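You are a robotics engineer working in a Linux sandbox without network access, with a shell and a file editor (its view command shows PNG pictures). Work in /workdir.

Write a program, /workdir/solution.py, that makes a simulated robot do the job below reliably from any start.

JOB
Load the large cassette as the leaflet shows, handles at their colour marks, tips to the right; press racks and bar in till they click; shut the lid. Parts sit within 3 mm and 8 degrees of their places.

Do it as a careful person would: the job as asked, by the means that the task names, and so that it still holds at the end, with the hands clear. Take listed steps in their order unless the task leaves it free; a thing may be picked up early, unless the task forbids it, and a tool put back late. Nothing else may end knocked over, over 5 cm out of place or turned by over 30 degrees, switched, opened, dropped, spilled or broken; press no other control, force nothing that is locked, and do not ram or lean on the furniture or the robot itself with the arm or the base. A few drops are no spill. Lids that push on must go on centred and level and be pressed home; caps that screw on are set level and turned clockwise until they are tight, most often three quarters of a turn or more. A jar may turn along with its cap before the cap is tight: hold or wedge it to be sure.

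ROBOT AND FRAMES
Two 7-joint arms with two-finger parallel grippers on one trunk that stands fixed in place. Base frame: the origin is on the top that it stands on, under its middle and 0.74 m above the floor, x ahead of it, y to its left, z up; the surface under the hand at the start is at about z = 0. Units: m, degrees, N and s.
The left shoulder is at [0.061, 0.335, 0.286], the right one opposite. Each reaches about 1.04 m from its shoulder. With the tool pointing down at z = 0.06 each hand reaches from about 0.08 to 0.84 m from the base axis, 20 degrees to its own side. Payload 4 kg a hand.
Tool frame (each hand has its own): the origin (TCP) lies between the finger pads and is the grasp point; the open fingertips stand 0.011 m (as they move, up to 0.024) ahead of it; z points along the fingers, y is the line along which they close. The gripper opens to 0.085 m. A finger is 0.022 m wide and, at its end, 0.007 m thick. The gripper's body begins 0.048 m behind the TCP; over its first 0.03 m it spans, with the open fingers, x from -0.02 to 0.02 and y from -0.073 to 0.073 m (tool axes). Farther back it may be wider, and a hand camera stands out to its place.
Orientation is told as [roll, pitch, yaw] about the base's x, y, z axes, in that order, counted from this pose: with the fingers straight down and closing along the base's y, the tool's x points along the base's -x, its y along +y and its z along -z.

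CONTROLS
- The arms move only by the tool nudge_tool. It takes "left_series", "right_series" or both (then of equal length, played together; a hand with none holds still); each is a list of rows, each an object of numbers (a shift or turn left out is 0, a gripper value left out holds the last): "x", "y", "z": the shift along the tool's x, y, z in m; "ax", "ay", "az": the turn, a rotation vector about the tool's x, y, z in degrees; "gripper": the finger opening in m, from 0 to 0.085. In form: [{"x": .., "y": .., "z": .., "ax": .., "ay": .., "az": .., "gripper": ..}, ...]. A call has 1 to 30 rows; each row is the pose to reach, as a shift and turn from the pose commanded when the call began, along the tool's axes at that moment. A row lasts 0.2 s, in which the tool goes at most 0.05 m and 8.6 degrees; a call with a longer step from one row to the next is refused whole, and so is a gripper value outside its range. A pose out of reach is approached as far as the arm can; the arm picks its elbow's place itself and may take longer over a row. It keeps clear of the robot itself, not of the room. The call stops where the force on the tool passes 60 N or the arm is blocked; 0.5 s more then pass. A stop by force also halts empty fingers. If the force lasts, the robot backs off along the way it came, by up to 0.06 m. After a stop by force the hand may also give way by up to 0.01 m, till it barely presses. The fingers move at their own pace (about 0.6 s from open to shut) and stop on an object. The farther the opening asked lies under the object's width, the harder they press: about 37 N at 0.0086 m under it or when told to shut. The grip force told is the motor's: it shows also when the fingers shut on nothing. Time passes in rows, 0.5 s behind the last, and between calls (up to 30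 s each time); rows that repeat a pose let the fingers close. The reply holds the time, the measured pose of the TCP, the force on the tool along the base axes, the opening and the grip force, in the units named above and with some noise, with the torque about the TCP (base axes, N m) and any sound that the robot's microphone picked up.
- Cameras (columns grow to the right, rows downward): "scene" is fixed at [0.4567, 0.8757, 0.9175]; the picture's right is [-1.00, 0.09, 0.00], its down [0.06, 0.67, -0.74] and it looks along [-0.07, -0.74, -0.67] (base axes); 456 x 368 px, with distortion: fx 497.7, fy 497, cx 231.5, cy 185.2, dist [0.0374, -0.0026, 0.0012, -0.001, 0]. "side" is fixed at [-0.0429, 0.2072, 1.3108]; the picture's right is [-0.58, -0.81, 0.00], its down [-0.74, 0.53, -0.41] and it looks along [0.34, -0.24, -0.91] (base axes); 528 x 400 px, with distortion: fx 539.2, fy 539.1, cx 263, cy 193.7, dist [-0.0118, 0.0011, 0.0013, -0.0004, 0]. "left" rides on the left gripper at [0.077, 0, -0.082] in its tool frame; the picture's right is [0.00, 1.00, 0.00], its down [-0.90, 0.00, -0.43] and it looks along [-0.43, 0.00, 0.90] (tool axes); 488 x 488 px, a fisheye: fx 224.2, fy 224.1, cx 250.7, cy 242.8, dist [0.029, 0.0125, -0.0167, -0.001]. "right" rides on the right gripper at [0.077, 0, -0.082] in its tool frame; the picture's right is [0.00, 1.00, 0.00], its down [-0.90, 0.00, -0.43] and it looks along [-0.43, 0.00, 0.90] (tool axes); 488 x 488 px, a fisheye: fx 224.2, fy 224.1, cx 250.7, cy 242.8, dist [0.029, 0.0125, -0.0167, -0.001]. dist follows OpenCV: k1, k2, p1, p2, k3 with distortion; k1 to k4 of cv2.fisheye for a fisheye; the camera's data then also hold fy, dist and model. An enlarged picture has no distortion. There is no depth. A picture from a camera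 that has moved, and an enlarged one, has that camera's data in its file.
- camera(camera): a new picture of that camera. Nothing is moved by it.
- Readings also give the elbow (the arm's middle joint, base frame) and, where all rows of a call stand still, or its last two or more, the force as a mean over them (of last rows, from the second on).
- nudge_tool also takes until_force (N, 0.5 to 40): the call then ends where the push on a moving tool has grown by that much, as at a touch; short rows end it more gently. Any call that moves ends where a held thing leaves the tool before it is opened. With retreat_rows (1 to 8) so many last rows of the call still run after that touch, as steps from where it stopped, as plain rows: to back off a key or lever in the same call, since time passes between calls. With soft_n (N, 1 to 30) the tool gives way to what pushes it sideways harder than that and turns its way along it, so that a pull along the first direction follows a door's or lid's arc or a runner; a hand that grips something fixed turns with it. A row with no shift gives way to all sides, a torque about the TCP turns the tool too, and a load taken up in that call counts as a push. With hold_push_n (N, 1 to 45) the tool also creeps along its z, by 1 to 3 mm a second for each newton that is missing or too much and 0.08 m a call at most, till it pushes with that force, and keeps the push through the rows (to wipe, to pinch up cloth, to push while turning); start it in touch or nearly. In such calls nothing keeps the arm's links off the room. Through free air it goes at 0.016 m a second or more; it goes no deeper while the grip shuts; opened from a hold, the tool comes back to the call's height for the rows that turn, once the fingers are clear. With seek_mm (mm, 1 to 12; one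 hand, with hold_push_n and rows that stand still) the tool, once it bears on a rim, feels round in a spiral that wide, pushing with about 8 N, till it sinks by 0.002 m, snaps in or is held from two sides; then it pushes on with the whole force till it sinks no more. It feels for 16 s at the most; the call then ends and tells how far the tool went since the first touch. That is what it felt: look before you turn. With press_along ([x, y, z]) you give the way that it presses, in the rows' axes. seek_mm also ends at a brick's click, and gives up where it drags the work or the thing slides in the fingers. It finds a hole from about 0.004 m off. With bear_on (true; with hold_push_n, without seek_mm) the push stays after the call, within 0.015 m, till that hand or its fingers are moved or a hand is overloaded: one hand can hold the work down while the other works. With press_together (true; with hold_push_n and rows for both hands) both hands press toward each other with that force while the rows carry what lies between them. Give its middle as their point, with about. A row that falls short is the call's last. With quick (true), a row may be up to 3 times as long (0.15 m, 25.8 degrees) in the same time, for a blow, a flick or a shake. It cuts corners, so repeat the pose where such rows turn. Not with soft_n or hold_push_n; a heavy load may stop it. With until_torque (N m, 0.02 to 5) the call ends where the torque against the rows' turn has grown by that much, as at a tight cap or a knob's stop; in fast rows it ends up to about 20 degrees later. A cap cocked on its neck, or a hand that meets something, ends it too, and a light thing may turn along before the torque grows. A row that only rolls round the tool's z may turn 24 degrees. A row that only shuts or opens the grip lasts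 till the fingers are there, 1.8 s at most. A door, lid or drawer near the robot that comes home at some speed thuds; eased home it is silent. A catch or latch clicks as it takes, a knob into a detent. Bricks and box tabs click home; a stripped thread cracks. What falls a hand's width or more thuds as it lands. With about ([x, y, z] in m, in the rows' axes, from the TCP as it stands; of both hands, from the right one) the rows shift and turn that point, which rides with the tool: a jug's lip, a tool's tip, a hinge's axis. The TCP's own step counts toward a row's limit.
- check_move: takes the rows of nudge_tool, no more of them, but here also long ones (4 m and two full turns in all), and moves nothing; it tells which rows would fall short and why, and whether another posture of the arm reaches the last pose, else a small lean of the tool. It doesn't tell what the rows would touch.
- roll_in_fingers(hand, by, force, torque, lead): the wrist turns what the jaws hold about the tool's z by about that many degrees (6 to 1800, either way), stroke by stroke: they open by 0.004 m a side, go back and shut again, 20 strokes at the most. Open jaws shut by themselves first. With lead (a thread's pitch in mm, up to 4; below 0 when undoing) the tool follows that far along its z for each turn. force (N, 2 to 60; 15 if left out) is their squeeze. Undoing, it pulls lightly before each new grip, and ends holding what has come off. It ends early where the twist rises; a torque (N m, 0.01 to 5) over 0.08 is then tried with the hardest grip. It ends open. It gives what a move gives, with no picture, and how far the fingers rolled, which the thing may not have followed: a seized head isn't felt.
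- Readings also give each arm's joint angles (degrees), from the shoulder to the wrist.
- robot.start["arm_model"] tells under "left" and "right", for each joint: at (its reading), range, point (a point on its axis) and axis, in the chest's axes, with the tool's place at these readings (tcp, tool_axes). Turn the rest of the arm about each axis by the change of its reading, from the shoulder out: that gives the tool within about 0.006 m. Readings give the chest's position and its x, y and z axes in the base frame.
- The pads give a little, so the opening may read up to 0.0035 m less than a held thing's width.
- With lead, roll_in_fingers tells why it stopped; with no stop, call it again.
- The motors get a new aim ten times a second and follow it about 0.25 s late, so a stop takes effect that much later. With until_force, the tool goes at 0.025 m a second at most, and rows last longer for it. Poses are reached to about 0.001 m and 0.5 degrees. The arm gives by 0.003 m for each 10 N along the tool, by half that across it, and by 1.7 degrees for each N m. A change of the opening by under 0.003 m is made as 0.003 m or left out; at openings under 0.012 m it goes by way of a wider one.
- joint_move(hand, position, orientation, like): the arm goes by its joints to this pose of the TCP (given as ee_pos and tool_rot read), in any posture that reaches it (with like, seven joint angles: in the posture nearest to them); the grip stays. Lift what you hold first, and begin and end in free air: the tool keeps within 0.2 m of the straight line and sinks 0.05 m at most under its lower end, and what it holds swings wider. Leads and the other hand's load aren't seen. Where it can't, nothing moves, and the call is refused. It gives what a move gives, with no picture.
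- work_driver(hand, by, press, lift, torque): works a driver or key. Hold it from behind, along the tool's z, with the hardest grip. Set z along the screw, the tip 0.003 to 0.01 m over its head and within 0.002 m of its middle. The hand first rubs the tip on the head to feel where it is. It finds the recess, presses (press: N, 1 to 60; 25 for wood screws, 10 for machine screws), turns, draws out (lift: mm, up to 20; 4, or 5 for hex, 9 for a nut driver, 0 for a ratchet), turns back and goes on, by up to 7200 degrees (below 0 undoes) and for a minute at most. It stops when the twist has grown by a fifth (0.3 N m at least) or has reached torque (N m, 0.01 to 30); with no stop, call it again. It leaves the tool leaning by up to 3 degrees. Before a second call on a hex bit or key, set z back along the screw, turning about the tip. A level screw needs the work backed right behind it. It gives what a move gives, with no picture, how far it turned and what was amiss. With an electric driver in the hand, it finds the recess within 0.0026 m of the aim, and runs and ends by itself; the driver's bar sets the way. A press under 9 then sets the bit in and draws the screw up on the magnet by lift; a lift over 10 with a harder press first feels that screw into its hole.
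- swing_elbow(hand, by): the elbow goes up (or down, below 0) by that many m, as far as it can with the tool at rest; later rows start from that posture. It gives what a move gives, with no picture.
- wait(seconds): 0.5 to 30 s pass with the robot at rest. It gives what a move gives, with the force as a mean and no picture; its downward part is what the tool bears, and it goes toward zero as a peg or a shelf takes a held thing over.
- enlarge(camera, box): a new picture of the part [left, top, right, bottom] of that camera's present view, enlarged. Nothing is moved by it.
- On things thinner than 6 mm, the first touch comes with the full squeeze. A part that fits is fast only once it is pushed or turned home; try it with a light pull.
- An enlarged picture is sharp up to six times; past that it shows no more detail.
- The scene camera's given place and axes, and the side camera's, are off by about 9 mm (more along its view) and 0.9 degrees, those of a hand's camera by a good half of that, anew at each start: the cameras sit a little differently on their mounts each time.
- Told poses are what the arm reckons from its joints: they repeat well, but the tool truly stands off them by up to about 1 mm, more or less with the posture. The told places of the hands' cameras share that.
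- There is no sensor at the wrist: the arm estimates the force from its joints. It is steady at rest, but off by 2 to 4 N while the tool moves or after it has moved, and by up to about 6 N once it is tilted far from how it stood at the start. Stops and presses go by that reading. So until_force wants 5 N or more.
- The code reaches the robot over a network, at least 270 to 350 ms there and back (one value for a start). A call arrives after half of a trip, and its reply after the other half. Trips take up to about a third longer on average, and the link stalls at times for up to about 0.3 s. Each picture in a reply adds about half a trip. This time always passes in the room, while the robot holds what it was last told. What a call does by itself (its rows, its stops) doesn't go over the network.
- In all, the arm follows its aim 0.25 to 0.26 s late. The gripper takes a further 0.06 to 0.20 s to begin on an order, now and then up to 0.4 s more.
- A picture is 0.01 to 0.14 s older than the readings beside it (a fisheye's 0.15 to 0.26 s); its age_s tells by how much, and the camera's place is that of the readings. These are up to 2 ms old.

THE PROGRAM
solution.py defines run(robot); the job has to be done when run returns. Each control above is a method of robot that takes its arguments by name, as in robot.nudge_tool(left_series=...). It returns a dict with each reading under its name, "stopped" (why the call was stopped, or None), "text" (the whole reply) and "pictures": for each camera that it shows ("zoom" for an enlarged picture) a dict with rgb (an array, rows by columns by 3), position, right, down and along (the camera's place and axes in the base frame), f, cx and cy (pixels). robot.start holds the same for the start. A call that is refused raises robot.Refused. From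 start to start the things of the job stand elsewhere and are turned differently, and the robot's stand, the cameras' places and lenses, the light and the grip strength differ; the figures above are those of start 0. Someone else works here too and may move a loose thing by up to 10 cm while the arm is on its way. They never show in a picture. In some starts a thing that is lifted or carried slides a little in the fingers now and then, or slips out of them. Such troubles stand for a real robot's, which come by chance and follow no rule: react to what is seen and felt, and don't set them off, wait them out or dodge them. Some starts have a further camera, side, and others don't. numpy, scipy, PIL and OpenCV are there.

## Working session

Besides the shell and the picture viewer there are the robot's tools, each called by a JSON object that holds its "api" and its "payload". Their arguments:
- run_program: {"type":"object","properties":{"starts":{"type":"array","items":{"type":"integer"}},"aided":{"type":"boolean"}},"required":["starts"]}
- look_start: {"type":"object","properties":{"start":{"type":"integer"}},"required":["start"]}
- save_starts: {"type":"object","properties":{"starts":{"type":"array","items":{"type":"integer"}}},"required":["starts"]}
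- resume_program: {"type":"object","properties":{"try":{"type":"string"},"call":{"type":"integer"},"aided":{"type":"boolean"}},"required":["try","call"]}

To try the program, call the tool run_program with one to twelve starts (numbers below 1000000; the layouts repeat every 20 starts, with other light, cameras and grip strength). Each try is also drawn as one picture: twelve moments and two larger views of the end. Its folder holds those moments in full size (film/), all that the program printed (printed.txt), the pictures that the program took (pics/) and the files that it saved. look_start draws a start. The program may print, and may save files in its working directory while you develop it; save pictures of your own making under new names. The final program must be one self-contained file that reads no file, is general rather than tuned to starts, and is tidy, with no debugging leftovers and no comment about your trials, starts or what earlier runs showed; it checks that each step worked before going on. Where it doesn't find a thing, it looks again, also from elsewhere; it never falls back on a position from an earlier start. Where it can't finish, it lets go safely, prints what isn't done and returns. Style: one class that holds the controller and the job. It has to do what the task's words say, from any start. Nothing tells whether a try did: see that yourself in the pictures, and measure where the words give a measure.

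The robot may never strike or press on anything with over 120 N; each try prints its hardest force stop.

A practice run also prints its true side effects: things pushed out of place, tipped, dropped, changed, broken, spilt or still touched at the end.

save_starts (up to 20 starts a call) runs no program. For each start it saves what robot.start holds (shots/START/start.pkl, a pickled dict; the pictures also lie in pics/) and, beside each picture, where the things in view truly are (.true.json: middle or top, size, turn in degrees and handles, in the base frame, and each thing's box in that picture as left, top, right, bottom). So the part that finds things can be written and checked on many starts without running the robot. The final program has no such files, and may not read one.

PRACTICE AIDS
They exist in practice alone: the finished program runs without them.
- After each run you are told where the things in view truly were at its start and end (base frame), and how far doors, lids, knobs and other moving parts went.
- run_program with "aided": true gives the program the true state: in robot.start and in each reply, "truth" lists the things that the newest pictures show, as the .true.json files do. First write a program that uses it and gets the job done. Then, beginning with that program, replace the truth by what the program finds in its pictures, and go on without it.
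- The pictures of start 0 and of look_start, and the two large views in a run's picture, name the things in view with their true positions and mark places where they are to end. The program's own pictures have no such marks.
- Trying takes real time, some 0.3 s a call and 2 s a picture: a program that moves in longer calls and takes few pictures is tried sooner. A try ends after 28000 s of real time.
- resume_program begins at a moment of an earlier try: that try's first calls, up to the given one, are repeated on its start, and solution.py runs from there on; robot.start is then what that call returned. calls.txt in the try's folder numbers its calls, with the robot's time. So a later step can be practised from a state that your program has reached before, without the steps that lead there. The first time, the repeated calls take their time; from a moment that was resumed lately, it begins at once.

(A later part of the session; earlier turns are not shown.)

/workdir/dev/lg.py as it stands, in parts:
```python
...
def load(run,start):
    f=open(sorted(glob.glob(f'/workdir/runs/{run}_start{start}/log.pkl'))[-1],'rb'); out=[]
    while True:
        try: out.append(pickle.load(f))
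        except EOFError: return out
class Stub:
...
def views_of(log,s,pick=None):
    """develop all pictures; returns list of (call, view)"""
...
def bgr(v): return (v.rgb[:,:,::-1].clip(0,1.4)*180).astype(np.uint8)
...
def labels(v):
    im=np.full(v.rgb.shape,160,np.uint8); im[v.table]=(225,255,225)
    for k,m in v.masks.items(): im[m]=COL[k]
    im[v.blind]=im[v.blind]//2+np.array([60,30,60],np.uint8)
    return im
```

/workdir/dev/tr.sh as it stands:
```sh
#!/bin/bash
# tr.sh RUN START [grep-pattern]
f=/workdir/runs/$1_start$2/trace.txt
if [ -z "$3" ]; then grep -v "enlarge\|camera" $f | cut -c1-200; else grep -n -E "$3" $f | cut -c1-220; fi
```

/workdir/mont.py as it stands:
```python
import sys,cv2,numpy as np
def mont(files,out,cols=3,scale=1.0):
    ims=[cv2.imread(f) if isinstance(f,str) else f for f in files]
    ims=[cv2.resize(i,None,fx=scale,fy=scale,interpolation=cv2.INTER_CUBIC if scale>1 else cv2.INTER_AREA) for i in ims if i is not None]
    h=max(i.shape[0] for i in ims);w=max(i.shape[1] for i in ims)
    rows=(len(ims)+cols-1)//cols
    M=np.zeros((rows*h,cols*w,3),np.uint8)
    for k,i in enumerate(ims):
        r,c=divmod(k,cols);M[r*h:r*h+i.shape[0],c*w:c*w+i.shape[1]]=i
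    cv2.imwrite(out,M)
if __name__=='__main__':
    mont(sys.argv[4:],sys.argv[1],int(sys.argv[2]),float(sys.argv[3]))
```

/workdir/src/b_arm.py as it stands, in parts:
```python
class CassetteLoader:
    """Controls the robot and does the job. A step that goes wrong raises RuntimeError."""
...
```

```bash
cd /workdir; dev/tr.sh 010 0 | sed -n '/#23 /,/#62 /p' | cut -c1-175; echo ....; dev/tr.sh 010 0 | sed -n '/load \[black/,$p' | cut -c1-175 | head -75
```

```text
#23 nudge t=62 [0.347, -0.4185, 0.1415] [0.2, -0.3, -150.0] F [2.2, -0.5, -1.0] g 0.0852 q [-14, 14, 4, 127, -1, 40, 48] 
   measure first rack P(0.4090 -0.3751 0.0060 y-179.5 p-0.0 r90.0) -> True  ov=0.95/1.00
   in_place first rack P(0.4090 -0.3751 0.0060 y-179.5 p-0.0 r90.0) -> False [] 
   plan first rack P(0.4090 -0.3751 0.0060 y-179.5 p-0.0 r90.0) -> plan c=0.0 seat=None roll=18.0 g=P(-0.0000 0.0217 0.0187 y-90.0 p80.0 r-180.0)  
>> pick [first rack P(0.4090 -0.3751 0.0060 y-179.5 p-0.0 r90.0)]
#25 nudge t=65 [0.4095, -0.3447, 0.0875] [0.2, -10.2, -89.3] F [-1.5, 0.4, 0.3] g 0.0852 q [2, 27, -5, 122, 23, 34, 64] 
#26 nudge t=67 [0.4093, -0.3448, 0.0878] [0.3, -10.1, -89.4] F [-1.5, 0.3, 0.1] g 0.0176 q [2, 27, -5, 122, 23, 34, 64] 
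   measure first rack P(0.4097 -0.3741 0.0060 y-179.3 p0.0 r90.0) -> True  ov=0.95/1.00
#28 nudge t=69 [0.4092, -0.3506, 0.0568] [-0.2, -10.0, -89.4] F [1.0, 0.2, -1.1] g 0.0176 q [3, 31, -3, 124, 25, 29, 63] 
#29 nudge t=72 [0.4094, -0.3556, 0.0277] [-0.2, -10.1, -89.3] F [0.5, 1.0, -0.5] g 0.0176 q [4, 36, -1, 125, 28, 23, 60] 
#30 nudge t=74 [0.4094, -0.3554, 0.0279] [0.2, -9.8, -89.0] F [-0.3, 1.2, -0.6] g 0.0144 q [4, 35, -1, 125, 28, 22, 61] 
#31 nudge t=76 [0.4098, -0.3482, 0.0794] [0.1, -10.3, -89.5] F [-0.8, 0.6, -3.6] g 0.0144 q [3, 28, -4, 123, 23, 32, 64] 
>> set_aside [first rack P(0.4097 -0.3741 0.0060 y-179.3 p0.0 r90.0)]
   check_grasp  -> None in tool P(0.0150 0.0013 -0.0248 y-90.3 p0.2 r81.1) ov=0.91/0.71
   free_spot first rack P(0.4113 -0.3674 0.0577 y-179.8 p0.0 r91.4) -> P(0.6150 -0.1400 0.0102 y-165.0 p0.0 r18.0)  
#33 nudge t=80 [0.6172, -0.1548, 0.0954] [1.2, 63.6, -74.1] F [-1.6, 1.4, -1.4] g 0.0144 q [-26, 78, -46, 60, -15, 74, 115] 
#34 swing t=82 [0.6173, -0.1547, 0.0953] [0.7, 63.4, -74.4] F [0.0, 0.4, -2.1] g 0.0144 q [-15, 70, -14, 60, -44, 83, 130] right hand out of reach, approached as far as the ar
   check_grasp  -> None in tool P(0.0149 0.0016 -0.0246 y-90.3 p0.4 r80.8) ov=0.91/0.71
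#36 nudge t=84 [0.6166, -0.1555, 0.0491] [0.3, 63.0, -74.7] F [1.1, 1.3, -1.0] g 0.0144 q [-14, 75, -14, 59, -43, 81, 133] 
#37 nudge t=86 [0.6178, -0.1549, 0.0352] [1.6, 62.8, -74.0] F [0.1, 2.1, -1.3] g 0.0144 q [-15, 76, -15, 59, -43, 80, 134] 
#38 nudge t=88 [0.6177, -0.1549, 0.0352] [1.4, 62.4, -74.2] F [0.5, 1.9, -1.8] g 0.0184 q [-14, 76, -14, 59, -43, 80, 134] 
#39 nudge t=89 [0.6223, -0.1726, 0.0448] [1.4, 62.4, -74.2] F [-0.7, 2.5, -1.8] g 0.0184 q [-16, 76, -14, 57, -42, 82, 133] 
#40 nudge t=90 [0.6287, -0.1978, 0.0578] [1.4, 62.3, -74.2] F [-1.8, 2.1, -1.0] g 0.0184 q [-17, 76, -14, 54, -41, 86, 132] 
>> find [first rack P(0.6150 -0.1400 0.0088 y-165.0 p0.0 r0.0)]
#41 nudge t=94 [0.6155, -0.2167, 0.1468] [-0.1, 0.3, -89.8] F [0.5, 2.7, -1.2] g 0.0184 q [19, 43, 15, 74, -12, 65, 87] 
   measure first rack P(0.6153 -0.1444 0.0088 y-165.2 p-0.0 r0.0) -> True  ov=0.93/1.00
   in_place first rack P(0.6153 -0.1444 0.0088 y-165.2 p-0.0 r0.0) -> False [] 
   plan first rack P(0.6153 -0.1444 0.0088 y-165.2 p-0.0 r0.0) -> plan c=0.0 seat=P(0.0370 0.0000 0.0148 y90.0 p0.0 r0.0) roll=0 g=P(0.0000 0.0000 0.0223 y180.0 p0.0 r180.0)  
>> pick [first rack P(0.6153 -0.1444 0.0088 y-165.2 p-0.0 r0.0)]
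#43 nudge t=98 [0.6155, -0.1438, 0.0902] [0.2, 0.0, -165.5] F [0.5, -0.7, -2.0] g 0.0184 q [35, 52, 34, 73, -29, 63, 16] 
#44 swing t=100 [0.6156, -0.1439, 0.0904] [0.2, 0.0, -165.3] F [1.6, -0.6, -2.6] g 0.0184 q [28, 49, 18, 73, -15, 60, 7] right hand out of reach, approached as far as the arm 
#45 nudge t=101 [0.6155, -0.1439, 0.0902] [0.2, 0.0, -165.3] F [1.5, -0.6, -2.6] g 0.0236 q [28, 49, 18, 73, -15, 60, 7] 
   measure first rack P(0.6153 -0.1460 0.0088 y-165.2 p-0.0 r-0.0) -> True  ov=0.97/1.00
#47 nudge t=103 [0.6148, -0.1455, 0.061] [-0.3, 0.1, -165.2] F [-0.5, 0.2, -0.3] g 0.0236 q [27, 52, 17, 75, -16, 56, 8] 
#48 nudge t=106 [0.6158, -0.147, 0.0311] [0.2, -0.2, -165.3] F [-0.6, -1.1, -0.9] g 0.0236 q [27, 54, 16, 75, -16, 53, 8] 
#49 nudge t=107 [0.6159, -0.1469, 0.0315] [0.2, -0.1, -165.2] F [-0.8, -1.4, 0.2] g 0.012 q [27, 54, 16, 75, -16, 53, 8] 
#50 nudge t=109 [0.6155, -0.146, 0.0831] [0.2, -0.1, -165.3] F [-0.7, 0.3, -3.0] g 0.012 q [27, 50, 17, 73, -15, 59, 7] 
>> insert [first rack P(0.6153 -0.1460 0.0088 y-165.2 p-0.0 r-0.0)]
#51 nudge t=111 [0.5099, -0.1561, 0.0889] [-0.5, 0.3, 153.4] F [-0.3, 2.1, -0.1] g 0.0 q [38, 39, 27, 98, -23, 48, -27] stopped in row 6 (right hand): the held thing left the 
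  !! insert stopped in row 6 (right hand): the held thing left the tool; the commanded pose is now the measured one
#52 nudge t=113 [0.5092, -0.1562, 0.1396] [-0.5, 0.3, 153.4] F [-2.6, 0.0, -1.5] g 0.0 q [40, 35, 29, 95, -20, 55, -30] 
>> find_cassette []
#53 nudge t=116 [0.4164, -0.2041, 0.1631] [0.1, 0.5, -148.1] F [-1.0, 3.0, -1.6] g 0.0 q [31, 20, 15, 113, -7, 48, 20] 
#54 nudge t=118 [0.3247, -0.2512, 0.1874] [-0.2, -0.1, -90.2] F [-0.2, -0.1, -3.1] g 0.0 q [20, 6, 5, 126, 0, 49, 74] 
   fit_cassette  -> 1.000 P(0.3240 -0.1755 0.0000 y4.3 p0.0 r0.0) 
>> find [first rack P(0.5101 -0.1560 0.0100 y153.4 p0.0 r0.0)]
#56 nudge t=121 [0.4733, -0.2219, 0.1458] [-0.2, -0.1, -120.2] F [-0.3, 0.4, -0.4] g 0.0 q [23, 27, 12, 104, -7, 50, 52] 
   spot first rack P(0.5101 -0.1560 0.0100 y153.4 p0.0 r0.0) -> [P(0.5445 -0.1539 0.0057 y166.4 p-1.6 r-0.8)]  
   measure first rack P(0.5449 -0.1541 0.0088 y166.5 p-0.0 r-0.0) -> True  ov=0.93/1.00
   in_place first rack P(0.5449 -0.1541 0.0088 y166.5 p-0.0 r-0.0) -> False [] 
   plan first rack P(0.5449 -0.1541 0.0088 y166.5 p-0.0 r-0.0) -> plan c=0.0 seat=P(0.0370 0.0000 0.0148 y90.0 p0.0 r0.0) roll=0 g=P(0.0000 0.0000 0.0223 y180.0 p0.0 r180.0)  
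>> pick [first rack P(0.5449 -0.1541 0.0088 y166.5 p-0.0 r-0.0)]
#58 nudge t=125 [0.5436, -0.1533, 0.0922] [0.0, 0.3, 166.5] F [-0.1, 1.3, -1.1] g 0.0 q [38, 43, 29, 90, -24, 53, -14] 
#59 swing t=126 [0.5438, -0.1537, 0.0925] [0.0, 0.3, 166.5] F [-0.5, 0.9, -1.2] g 0.0 q [35, 42, 25, 90, -21, 52, -16] right hand out of reach, approached as far as the arm ca
#60 nudge t=128 [0.5437, -0.1537, 0.0924] [0.0, 0.3, 166.5] F [-0.4, 0.8, -1.0] g 0.0228 q [35, 42, 25, 90, -21, 52, -16] 
   measure first rack P(0.5447 -0.1562 0.0088 y166.4 p-0.0 r-0.0) -> True  ov=0.97/1.00
#62 nudge t=130 [0.545, -0.1559, 0.0609] [0.1, -0.3, 166.5] F [-2.0, 1.0, -1.0] g 0.0228 q [34, 45, 23, 91, -22, 49, -15] 
....
>> load [black instrument P(0.3369 0.0558 0.0091 y113.2 p-1.7 r0.0)]
>> find [black instrument P(0.3369 0.0558 0.0091 y113.2 p-1.7 r0.0)]
#121 nudge t=226 [0.2715, -0.0619, 0.2487] [0.2, 0.0, -153.3] F [1.7, 1.5, -1.3] g 0.0168 q [30, 10, -25, 108, 5, 63, -30] 
#122 nudge t=230 [0.2702, 0.0928, 0.1472] [0.1, -0.1, 149.7] F [-0.1, 1.0, 0.0] g 0.0168 q [53, 33, -16, 95, 10, 54, -103] 
   spot black instrument P(0.3369 0.0558 0.0091 y113.2 p-1.7 r0.0) -> [P(0.3346 0.0605 0.0101 y113.6 p-2.3 r0.0)]  
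   measure black instrument P(0.3329 0.0645 0.0050 y113.8 p-0.0 r0.0) -> True  ov=0.81/1.00
   measure purple instrument P(0.3043 0.0482 0.0134 y113.7 p0.8 r-0.0) -> True  ov=0.89/1.00
   measure green instrument P(0.3972 0.0873 0.0050 y113.6 p-0.0 r-0.0) -> True  ov=0.86/1.00
   measure red instrument P(0.2759 0.0364 0.0190 y113.8 p-0.0 r0.0) -> True  ov=0.90/1.00
   measure yellow instrument P(0.4239 0.1021 0.0133 y113.0 p-1.4 r-0.0) -> True  ov=0.93/1.00
   measure blue instrument P(0.3629 0.0753 0.0190 y113.7 p0.0 r0.0) -> True  ov=0.89/1.00
   in_place black instrument P(0.3329 0.0645 0.0050 y-66.2 p0.0 r0.0) -> False [] 
   plan black instrument P(0.3329 0.0645 0.0050 y-66.2 p0.0 r0.0) -> plan c=47.2 seat=None roll=0 g=P(0.0130 0.0000 0.0228 y180.0 p-30.0 r180.0)  
>> pick [black instrument P(0.3329 0.0645 0.0050 y-66.2 p0.0 r0.0)]
#124 nudge t=236 [0.2996, 0.0868, 0.1121] [14.4, -5.5, -135.9] F [-0.6, 1.6, -1.4] g 0.0168 q [51, 46, -28, 84, 31, 70, -44] 
#125 swing t=237 [0.2995, 0.0866, 0.1119] [14.3, -5.4, -135.9] F [-1.1, 0.4, -1.6] g 0.0168 q [62, 42, -8, 85, 18, 65, -33] right hand out of reach, approached as far as the a
#126 nudge t=241 [0.3262, 0.0795, 0.0802] [-0.1, -30.1, -66.3] F [-0.6, 2.4, -1.2] g 0.0168 q [60, 55, -19, 73, 34, 82, 25] 
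#127 nudge t=242 [0.3259, 0.0794, 0.0799] [-0.1, -30.1, -66.3] F [-1.0, 2.3, -1.6] g 0.0208 q [60, 55, -19, 73, 34, 82, 25] 
   measure black instrument P(0.3383 0.0544 0.0050 y-66.6 p0.0 r0.0) -> True  ov=0.84/1.00
  !! pick it has moved
#129 nudge t=244 [0.3165, 0.1025, 0.1232] [-0.1, -30.1, -66.3] F [0.5, 1.9, -0.4] g 0.0208 q [62, 54, -20, 66, 33, 89, 27] 
>> find_cassette []
#130 nudge t=248 [0.3686, -0.0599, 0.2498] [3.2, -16.3, -77.4] F [0.1, 1.4, -2.0] g 0.0208 q [37, 24, -22, 92, 23, 77, 38] 
#131 nudge t=251 [0.3259, -0.2515, 0.1877] [-0.2, -0.2, -90.0] F [0.0, 2.0, -1.7] g 0.0208 q [3, 6, -15, 125, 2, 49, 71] 
   fit_cassette  -> 0.997 P(0.3241 -0.1757 0.0000 y4.2 p0.0 r0.0) 
>> find [black instrument P(0.3383 0.0544 0.0050 y-66.6 p0.0 r0.0)]
#133 nudge t=255 [0.2702, -0.063, 0.2498] [0.0, 0.3, -153.5] F [-0.9, 0.0, -1.6] g 0.0208 q [31, 9, -24, 108, 4, 63, -30] 
#134 nudge t=259 [0.2714, 0.0916, 0.1423] [0.4, -0.2, 150.1] F [0.6, 2.0, -2.4] g 0.0208 q [54, 33, -14, 95, 9, 54, -101] 
   spot black instrument P(0.3383 0.0544 0.0050 y-66.6 p0.0 r0.0) -> [P(0.3346 0.0604 0.0093 y-66.3 p2.9 r-0.0)]  
   measure black instrument P(0.3354 0.0583 0.0050 y-66.2 p0.0 r-0.0) -> True  ov=0.84/1.00
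   measure purple instrument P(0.3047 0.0491 0.0190 y113.8 p-0.0 r0.0) -> True  ov=0.91/1.00
   measure green instrument P(0.3972 0.0870 0.0050 y113.6 p0.0 r0.0) -> True  ov=0.88/1.00
   measure red instrument P(0.2757 0.0364 0.0190 y113.9 p-0.0 r0.0) -> True  ov=0.90/1.00
   measure yellow instrument P(0.4213 0.1011 0.0190 y113.6 p-0.0 r-0.0) -> True  ov=0.92/1.00
   measure blue instrument P(0.3626 0.0755 0.0190 y113.7 p0.0 r-0.0) -> True  ov=0.91/1.00
   in_place black instrument P(0.3354 0.0583 0.0050 y-66.2 p0.0 r-0.0) -> False [] 
   plan black instrument P(0.3354 0.0583 0.0050 y-66.2 p0.0 r-0.0) -> plan c=46.8 seat=None roll=0 g=P(0.0130 0.0000 0.0228 y180.0 p-30.0 r180.0)  
>> pick [black instrument P(0.3354 0.0583 0.0050 y-66.2 p0.0 r-0.0)]
#136 nudge t=265 [0.3013, 0.0826, 0.1098] [14.8, -5.6, -135.9] F [-0.9, 1.7, -1.2] g 0.0208 q [52, 45, -27, 84, 31, 70, -44] 
#137 swing t=267 [0.3013, 0.0822, 0.1099] [14.8, -5.6, -136.0] F [-1.0, 1.5, -0.8] g 0.0208 q [68, 42, 1, 85, 12, 64, -28] right hand out of reach, approached as far as the ar
#138 nudge t=270 [0.3283, 0.074, 0.0791] [-0.2, -29.9, -66.0] F [0.7, 1.2, -0.4] g 0.0208 q [63, 54, -12, 75, 30, 78, 29] 
#139 nudge t=272 [0.3283, 0.074, 0.0791] [-0.1, -29.9, -66.1] F [0.9, 1.3, -0.4] g 0.0208 q [63, 54, -12, 75, 30, 78, 29] 
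   measure black instrument P(0.3381 0.0553 0.0050 y-66.6 p-0.0 r0.0) -> True  ov=0.85/1.00
#141 nudge t=274 [0.3371, 0.0568, 0.0543] [-0.1, -29.9, -66.7] F [-0.7, 1.4, -1.2] g 0.0208 q [62, 55, -11, 78, 30, 74, 28] 
#142 nudge t=277 [0.3435, 0.0455, 0.0311] [-0.1, -29.9, -66.7] F [-0.7, 2.3, 0.7] g 0.0208 q [61, 56, -11, 81, 32, 70, 27] stopped in row 11 (right hand): the force on the too
  !! pick the fingers met something
#143 nudge t=280 [0.3331, 0.0686, 0.0732] [-0.1, -29.9, -66.6] F [1.3, 0.7, -1.8] g 0.0208 q [62, 54, -12, 76, 30, 77, 29] 
>> find_cassette []
#144 nudge t=283 [0.3498, -0.042, 0.2511] [3.4, -13.3, -80.0] F [1.8, 1.0, -1.8] g 0.0208 q [43, 22, -14, 92, 18, 75, 37] 
#145 nudge t=287 [0.3247, -0.251, 0.1859] [-0.2, 0.2, -89.9] F [1.0, 2.2, -1.6] g 0.0208 q [12, 6, -5, 126, 0, 48, 73] 
   fit_cassette  -> 0.997 P(0.3240 -0.1758 0.0000 y4.2 p0.0 r0.0) 
>> find [black instrument P(0.3381 0.0553 0.0050 y-66.6 p-0.0 r0.0)]
#147 nudge t=291 [0.2764, -0.0275, 0.25] [0.0, 0.1, -146.6] F [0.4, 0.8, -2.6] g 0.0208 q [45, 13, -11, 103, 3, 64, -24] 
#148 nudge t=296 [0.2723, 0.0927, 0.1429] [-0.1, -0.2, 150.0] F [-1.9, 0.6, -1.7] g 0.0208 q [62, 32, -1, 95, 0, 53, -94] 
   spot black instrument P(0.3381 0.0553 0.0050 y-66.6 p-0.0 r0.0) -> [P(0.3334 0.0607 0.0099 y-66.2 p3.8 r-0.0)]  
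   measure black instrument P(0.3343 0.0586 0.0050 y-66.2 p0.0 r0.0) -> True  ov=0.84/1.00
   measure purple instrument P(0.3039 0.0486 0.0190 y113.8 p-0.0 r0.0) -> True  ov=0.91/1.00
   measure green instrument P(0.3961 0.0871 0.0050 y113.6 p-0.0 r-0.0) -> True  ov=0.87/1.00
   measure red instrument P(0.2747 0.0366 0.0190 y113.7 p-0.0 r-0.0) -> True  ov=0.90/1.00
   measure yellow instrument P(0.4203 0.1010 0.0190 y113.6 p-0.0 r0.0) -> True  ov=0.92/1.00
   measure blue instrument P(0.3618 0.0753 0.0190 y113.7 p-0.0 r-0.0) -> True  ov=0.90/1.00
   in_place black instrument P(0.3343 0.0586 0.0050 y-66.2 p0.0 r0.0) -> False [] 
   plan black instrument P(0.3343 0.0586 0.0050 y-66.2 p0.0 r0.0) -> plan c=46.7 seat=None roll=0 g=P(0.0130 0.0000 0.0228 y180.0 p-30.0 r180.0)  
>> pick [black instrument P(0.3343 0.0586 0.0050 y-66.2 p0.0 r0.0)]
#150 nudge t=301 [0.3002, 0.0832, 0.11] [14.5, -5.7, -136.0] F [1.6, 2.4, -0.9] g 0.0208 q [59, 43, -14, 85, 22, 66, -36] 
#151 nudge t=305 [0.3272, 0.0735, 0.0798] [0.2, -29.9, -66.2] F [-0.3, 0.5, 0.2] g 0.0208 q [57, 55, -24, 75, 38, 82, 23] 
#152 swing t=307 [0.3274, 0.074, 0.0802] [0.1, -29.9, -66.1] F [-0.9, 1.5, -1.1] g 0.0208 q [67, 53, -4, 75, 24, 76, 33] right hand out of reach, approached as far as the arm 
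#153 nudge t=308 [0.3273, 0.074, 0.0801] [0.1, -29.9, -66.1] F [-0.9, 1.6, -1.1] g 0.0208 q [67, 53, -4, 75, 24, 76, 33] 
   measure black instrument P(0.3383 0.0557 0.0050 y-66.6 p-0.0 r-0.0) -> True  ov=0.85/1.00
#155 nudge t=310 [0.3376, 0.0564, 0.0534] [0.0, -30.0, -66.6] F [-0.6, 0.5, -1.3] g 0.0208 q [66, 54, -4, 79, 25, 72, 32] 
#156 nudge t=313 [0.343, 0.0466, 0.0312] [0.1, -29.7, -66.5] F [-2.1, 2.2, 4.2] g 0.0212 q [65, 55, -3, 81, 26, 68, 31] 
#157 nudge t=314 [0.3436, 0.0449, 0.0316] [0.0, -30.0, -66.5] F [-1.4, 0.1, 3.5] g 0.0096 q [65, 55, -3, 81, 26, 68, 31] 
#158 nudge t=317 [0.3363, 0.0623, 0.0698] [-0.1, -30.1, -66.5] F [0.2, 1.8, -1.8] g 0.0096 q [66, 53, -4, 77, 25, 74, 33] 
>> set_aside [black instrument P(0.3383 0.0557 0.0050 y-66.6 p-0.0 r-0.0)]
   check_grasp  -> None in tool P(-0.0230 0.0015 -0.0077 y-0.4 p-31.4 r-0.2) ov=0.93/1.00
```

```bash
cd /workdir; dev/tr.sh 010 0 | sed -n '/#158 /,$p' | cut -c1-175 | head -42; cd dev; cat > pv.py <<'EOF'
# pv.py RUN START call call ... : picture + labels
from lg import *
log=load(sys.argv[1],sys.argv[2]); s=CassetteLoader(Stub(log[0][2]))
pick=[int(x) for x in sys.argv[3:]]
first=[n for n,e in enumerate(log) if e[0]=='camera'][:1]
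V=[v for v in views_of(log,s,set(pick+first)) if v.n in pick]
mont([bgr(v) for v in V]+[labels(v) for v in V],'/workdir/v/a.png',len(V),min(0.5,1.4/len(V)))
EOF
grep -n enlarge ../runs/010_start0/trace.txt | tail -12
```

```text
#158 nudge t=317 [0.3363, 0.0623, 0.0698] [-0.1, -30.1, -66.5] F [0.2, 1.8, -1.8] g 0.0096 q [66, 53, -4, 77, 25, 74, 33] 
>> set_aside [black instrument P(0.3383 0.0557 0.0050 y-66.6 p-0.0 r-0.0)]
   check_grasp  -> None in tool P(-0.0230 0.0015 -0.0077 y-0.4 p-31.4 r-0.2) ov=0.93/1.00
   free_spot black instrument P(0.3313 0.0776 0.0516 y-66.9 p-1.3 r-0.1) -> P(0.5100 -0.2100 0.0050 y-90.0 p0.0 r0.0)  
#160 nudge t=322 [0.5, -0.0206, 0.0756] [-0.2, -29.7, -75.1] F [0.2, 1.9, -2.0] g 0.0096 q [48, 56, -1, 68, 26, 75, 45] 
#161 nudge t=324 [0.508, -0.2259, 0.0841] [0.1, -31.7, -89.7] F [-0.4, 0.5, -0.6] g 0.0096 q [34, 46, 5, 90, 27, 63, 44] 
   check_grasp  -> None in tool P(-0.0233 0.0018 -0.0048 y-0.2 p-29.7 r-0.1) ov=0.94/1.00
#163 nudge t=326 [0.5082, -0.228, 0.0356] [0.2, -29.4, -89.8] F [1.2, 0.9, -0.7] g 0.0096 q [32, 50, 5, 93, 27, 55, 42] 
#164 nudge t=328 [0.509, -0.2271, 0.0265] [0.2, -29.9, -90.3] F [-0.3, 2.2, -0.6] g 0.0096 q [33, 52, 5, 92, 27, 55, 41] stopped in row 5 (right hand): the force on the tool c
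#165 nudge t=330 [0.5089, -0.2274, 0.0264] [0.2, -29.9, -90.3] F [-0.3, 1.8, -1.2] g 0.0216 q [33, 52, 5, 92, 27, 55, 41] 
#166 nudge t=332 [0.509, -0.2176, 0.0437] [0.2, -29.9, -90.3] F [-1.1, 1.1, -1.8] g 0.0216 q [33, 50, 4, 91, 26, 58, 42] 
#167 nudge t=333 [0.5084, -0.202, 0.07] [0.2, -29.9, -90.3] F [0.2, 0.2, -3.0] g 0.0216 q [34, 48, 4, 88, 26, 62, 42] 
>> find [black instrument P(0.5100 -0.2100 0.0050 y-90.0 p0.0 r0.0)]
#168 nudge t=336 [0.4735, -0.2766, 0.1421] [-0.2, 0.0, -119.8] F [0.6, 0.8, -2.3] g 0.0216 q [5, 26, -3, 106, 2, 48, 52] 
   spot black instrument P(0.5100 -0.2100 0.0050 y-90.0 p0.0 r0.0) -> [P(0.5117 -0.2090 0.0047 y-90.1 p0.5 r-0.0) P(0.3562 -0.2626 0.0072 y-175.5 p-0.6 r0.0) P(0.4237 -0.1642 
   measure black instrument P(0.5116 -0.2091 0.0050 y-90.2 p-0.0 r-0.0) -> True  ov=0.84/1.00
   measure purple instrument P(0.3039 0.0486 0.0190 y113.8 p-0.0 r0.0) -> False  ov=0.00/0.00
   measure green instrument P(0.3961 0.0871 0.0050 y113.6 p-0.0 r-0.0) -> False  ov=0.74/0.14
   measure red instrument P(0.2747 0.0366 0.0190 y113.7 p-0.0 r-0.0) -> False  ov=0.00/0.00
   measure yellow instrument P(0.4203 0.1010 0.0190 y113.6 p-0.0 r0.0) -> False  ov=0.00/0.00
   measure blue instrument P(0.3618 0.0812 0.0190 y114.6 p-0.0 r0.0) -> True  ov=0.87/0.33
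   in_place black instrument P(0.5116 -0.2091 0.0050 y-90.2 p-0.0 r-0.0) -> False [] 
   plan black instrument P(0.5116 -0.2091 0.0050 y-90.2 p-0.0 r-0.0) -> plan c=6.4 seat=P(-0.0150 -0.0625 0.0190 y0.0 p0.0 r-21.0) roll=0 g=P(0.0370 0.0000 0.0228 y-0.0 p-30.0
>> pick [black instrument P(0.5116 -0.2091 0.0050 y-90.2 p-0.0 r-0.0)]
#170 nudge t=341 [0.4927, -0.2767, 0.109] [-14.9, -5.0, 162.4] F [0.3, 0.6, -1.9] g 0.0216 q [1, 32, 7, 106, -27, 47, 6] 
#171 nudge t=344 [0.5117, -0.2759, 0.0795] [-0.2, -30.1, 90.2] F [1.0, 0.2, -1.6] g 0.0216 q [-2, 42, 17, 103, -50, 57, -39] 
#172 nudge t=345 [0.5115, -0.2753, 0.0803] [-0.3, -29.9, 90.1] F [1.3, 0.9, -1.7] g 0.0216 q [-2, 42, 17, 103, -50, 57, -39] 
   measure black instrument P(0.5095 -0.2054 0.0050 y-90.4 p0.0 r-0.0) -> True  ov=0.79/1.00
#174 nudge t=347 [0.5093, -0.2577, 0.0535] [0.5, -30.1, 89.3] F [0.5, 1.7, -0.8] g 0.0216 q [-1, 44, 15, 105, -53, 54, -38] 
#175 nudge t=350 [0.5096, -0.2426, 0.0282] [-0.1, -30.0, 89.7] F [1.1, 1.7, -2.5] g 0.0216 q [0, 47, 13, 106, -56, 50, -35] 
#176 nudge t=352 [0.5092, -0.2423, 0.0281] [-0.1, -30.0, 89.7] F [0.8, 1.9, -2.2] g 0.01 q [0, 47, 13, 106, -56, 49, -35] 
#177 nudge t=354 [0.5091, -0.2628, 0.0747] [-0.2, -30.0, 89.7] F [0.0, 0.9, -1.8] g 0.01 q [-1, 42, 16, 105, -51, 55, -39] 
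>> insert [black instrument P(0.5095 -0.2054 0.0050 y-90.4 p0.0 r-0.0)]
#178 nudge t=358 [0.3491, -0.2423, 0.0838] [3.7, -14.2, 124.2] F [-0.7, 1.3, -0.7] g 0.01 q [20, 28, 18, 124, -28, 44, -35] 
#179 nudge t=362 [0.3483, -0.2076, 0.1007] [23.7, -28.1, 172.8] F [-0.2, 0.7, -1.4] g 0.01 q [35, 44, 11, 96, -1, 76, -25] 
  !! check_grasp it is not in the fingers as it should be
  !! insert it is not in the fingers as it should be
#181 nudge t=364 [0.348, -0.208, 0.1513] [23.6, -28.0, 172.7] F [1.0, 0.5, -1.1] g 0.01 q [35, 39, 12, 95, 0, 83, -25] 
>> set_aside [black instrument P(0.5095 -0.2054 0.0050 y-90.4 p0.0 r-0.0)]
  !! check_grasp it is not in the fingers as it should be
  !! set_aside it is not in the fingers as it should be
>> set_aside [black instrument P(0.5095 -0.2054 0.0050 y-90.4 p0.0 r-0.0)]
271:#154 enlarge [140, 70, 366, 295]
278:#159 enlarge [88, 61, 418, 391]
283:#162 enlarge [88, 61, 418, 391]
292:#169 enlarge [106, 29, 382, 305]
306:#173 enlarge [174, 154, 331, 311]
315:#180 enlarge [88, 61, 418, 391]
320:#182 enlarge [88, 61, 418, 391]
324:#183 enlarge [88, 61, 418, 391]
328:#184 enlarge [88, 61, 418, 391]
332:#185 enlarge [88, 61, 418, 391]
336:#186 enlarge [88, 61, 418, 391]
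340:#187 enlarge [88, 61, 418, 391]
```

```bash
cd /workdir/dev; python pv.py 010 0 159 180 186
```

```text
(no output)
```

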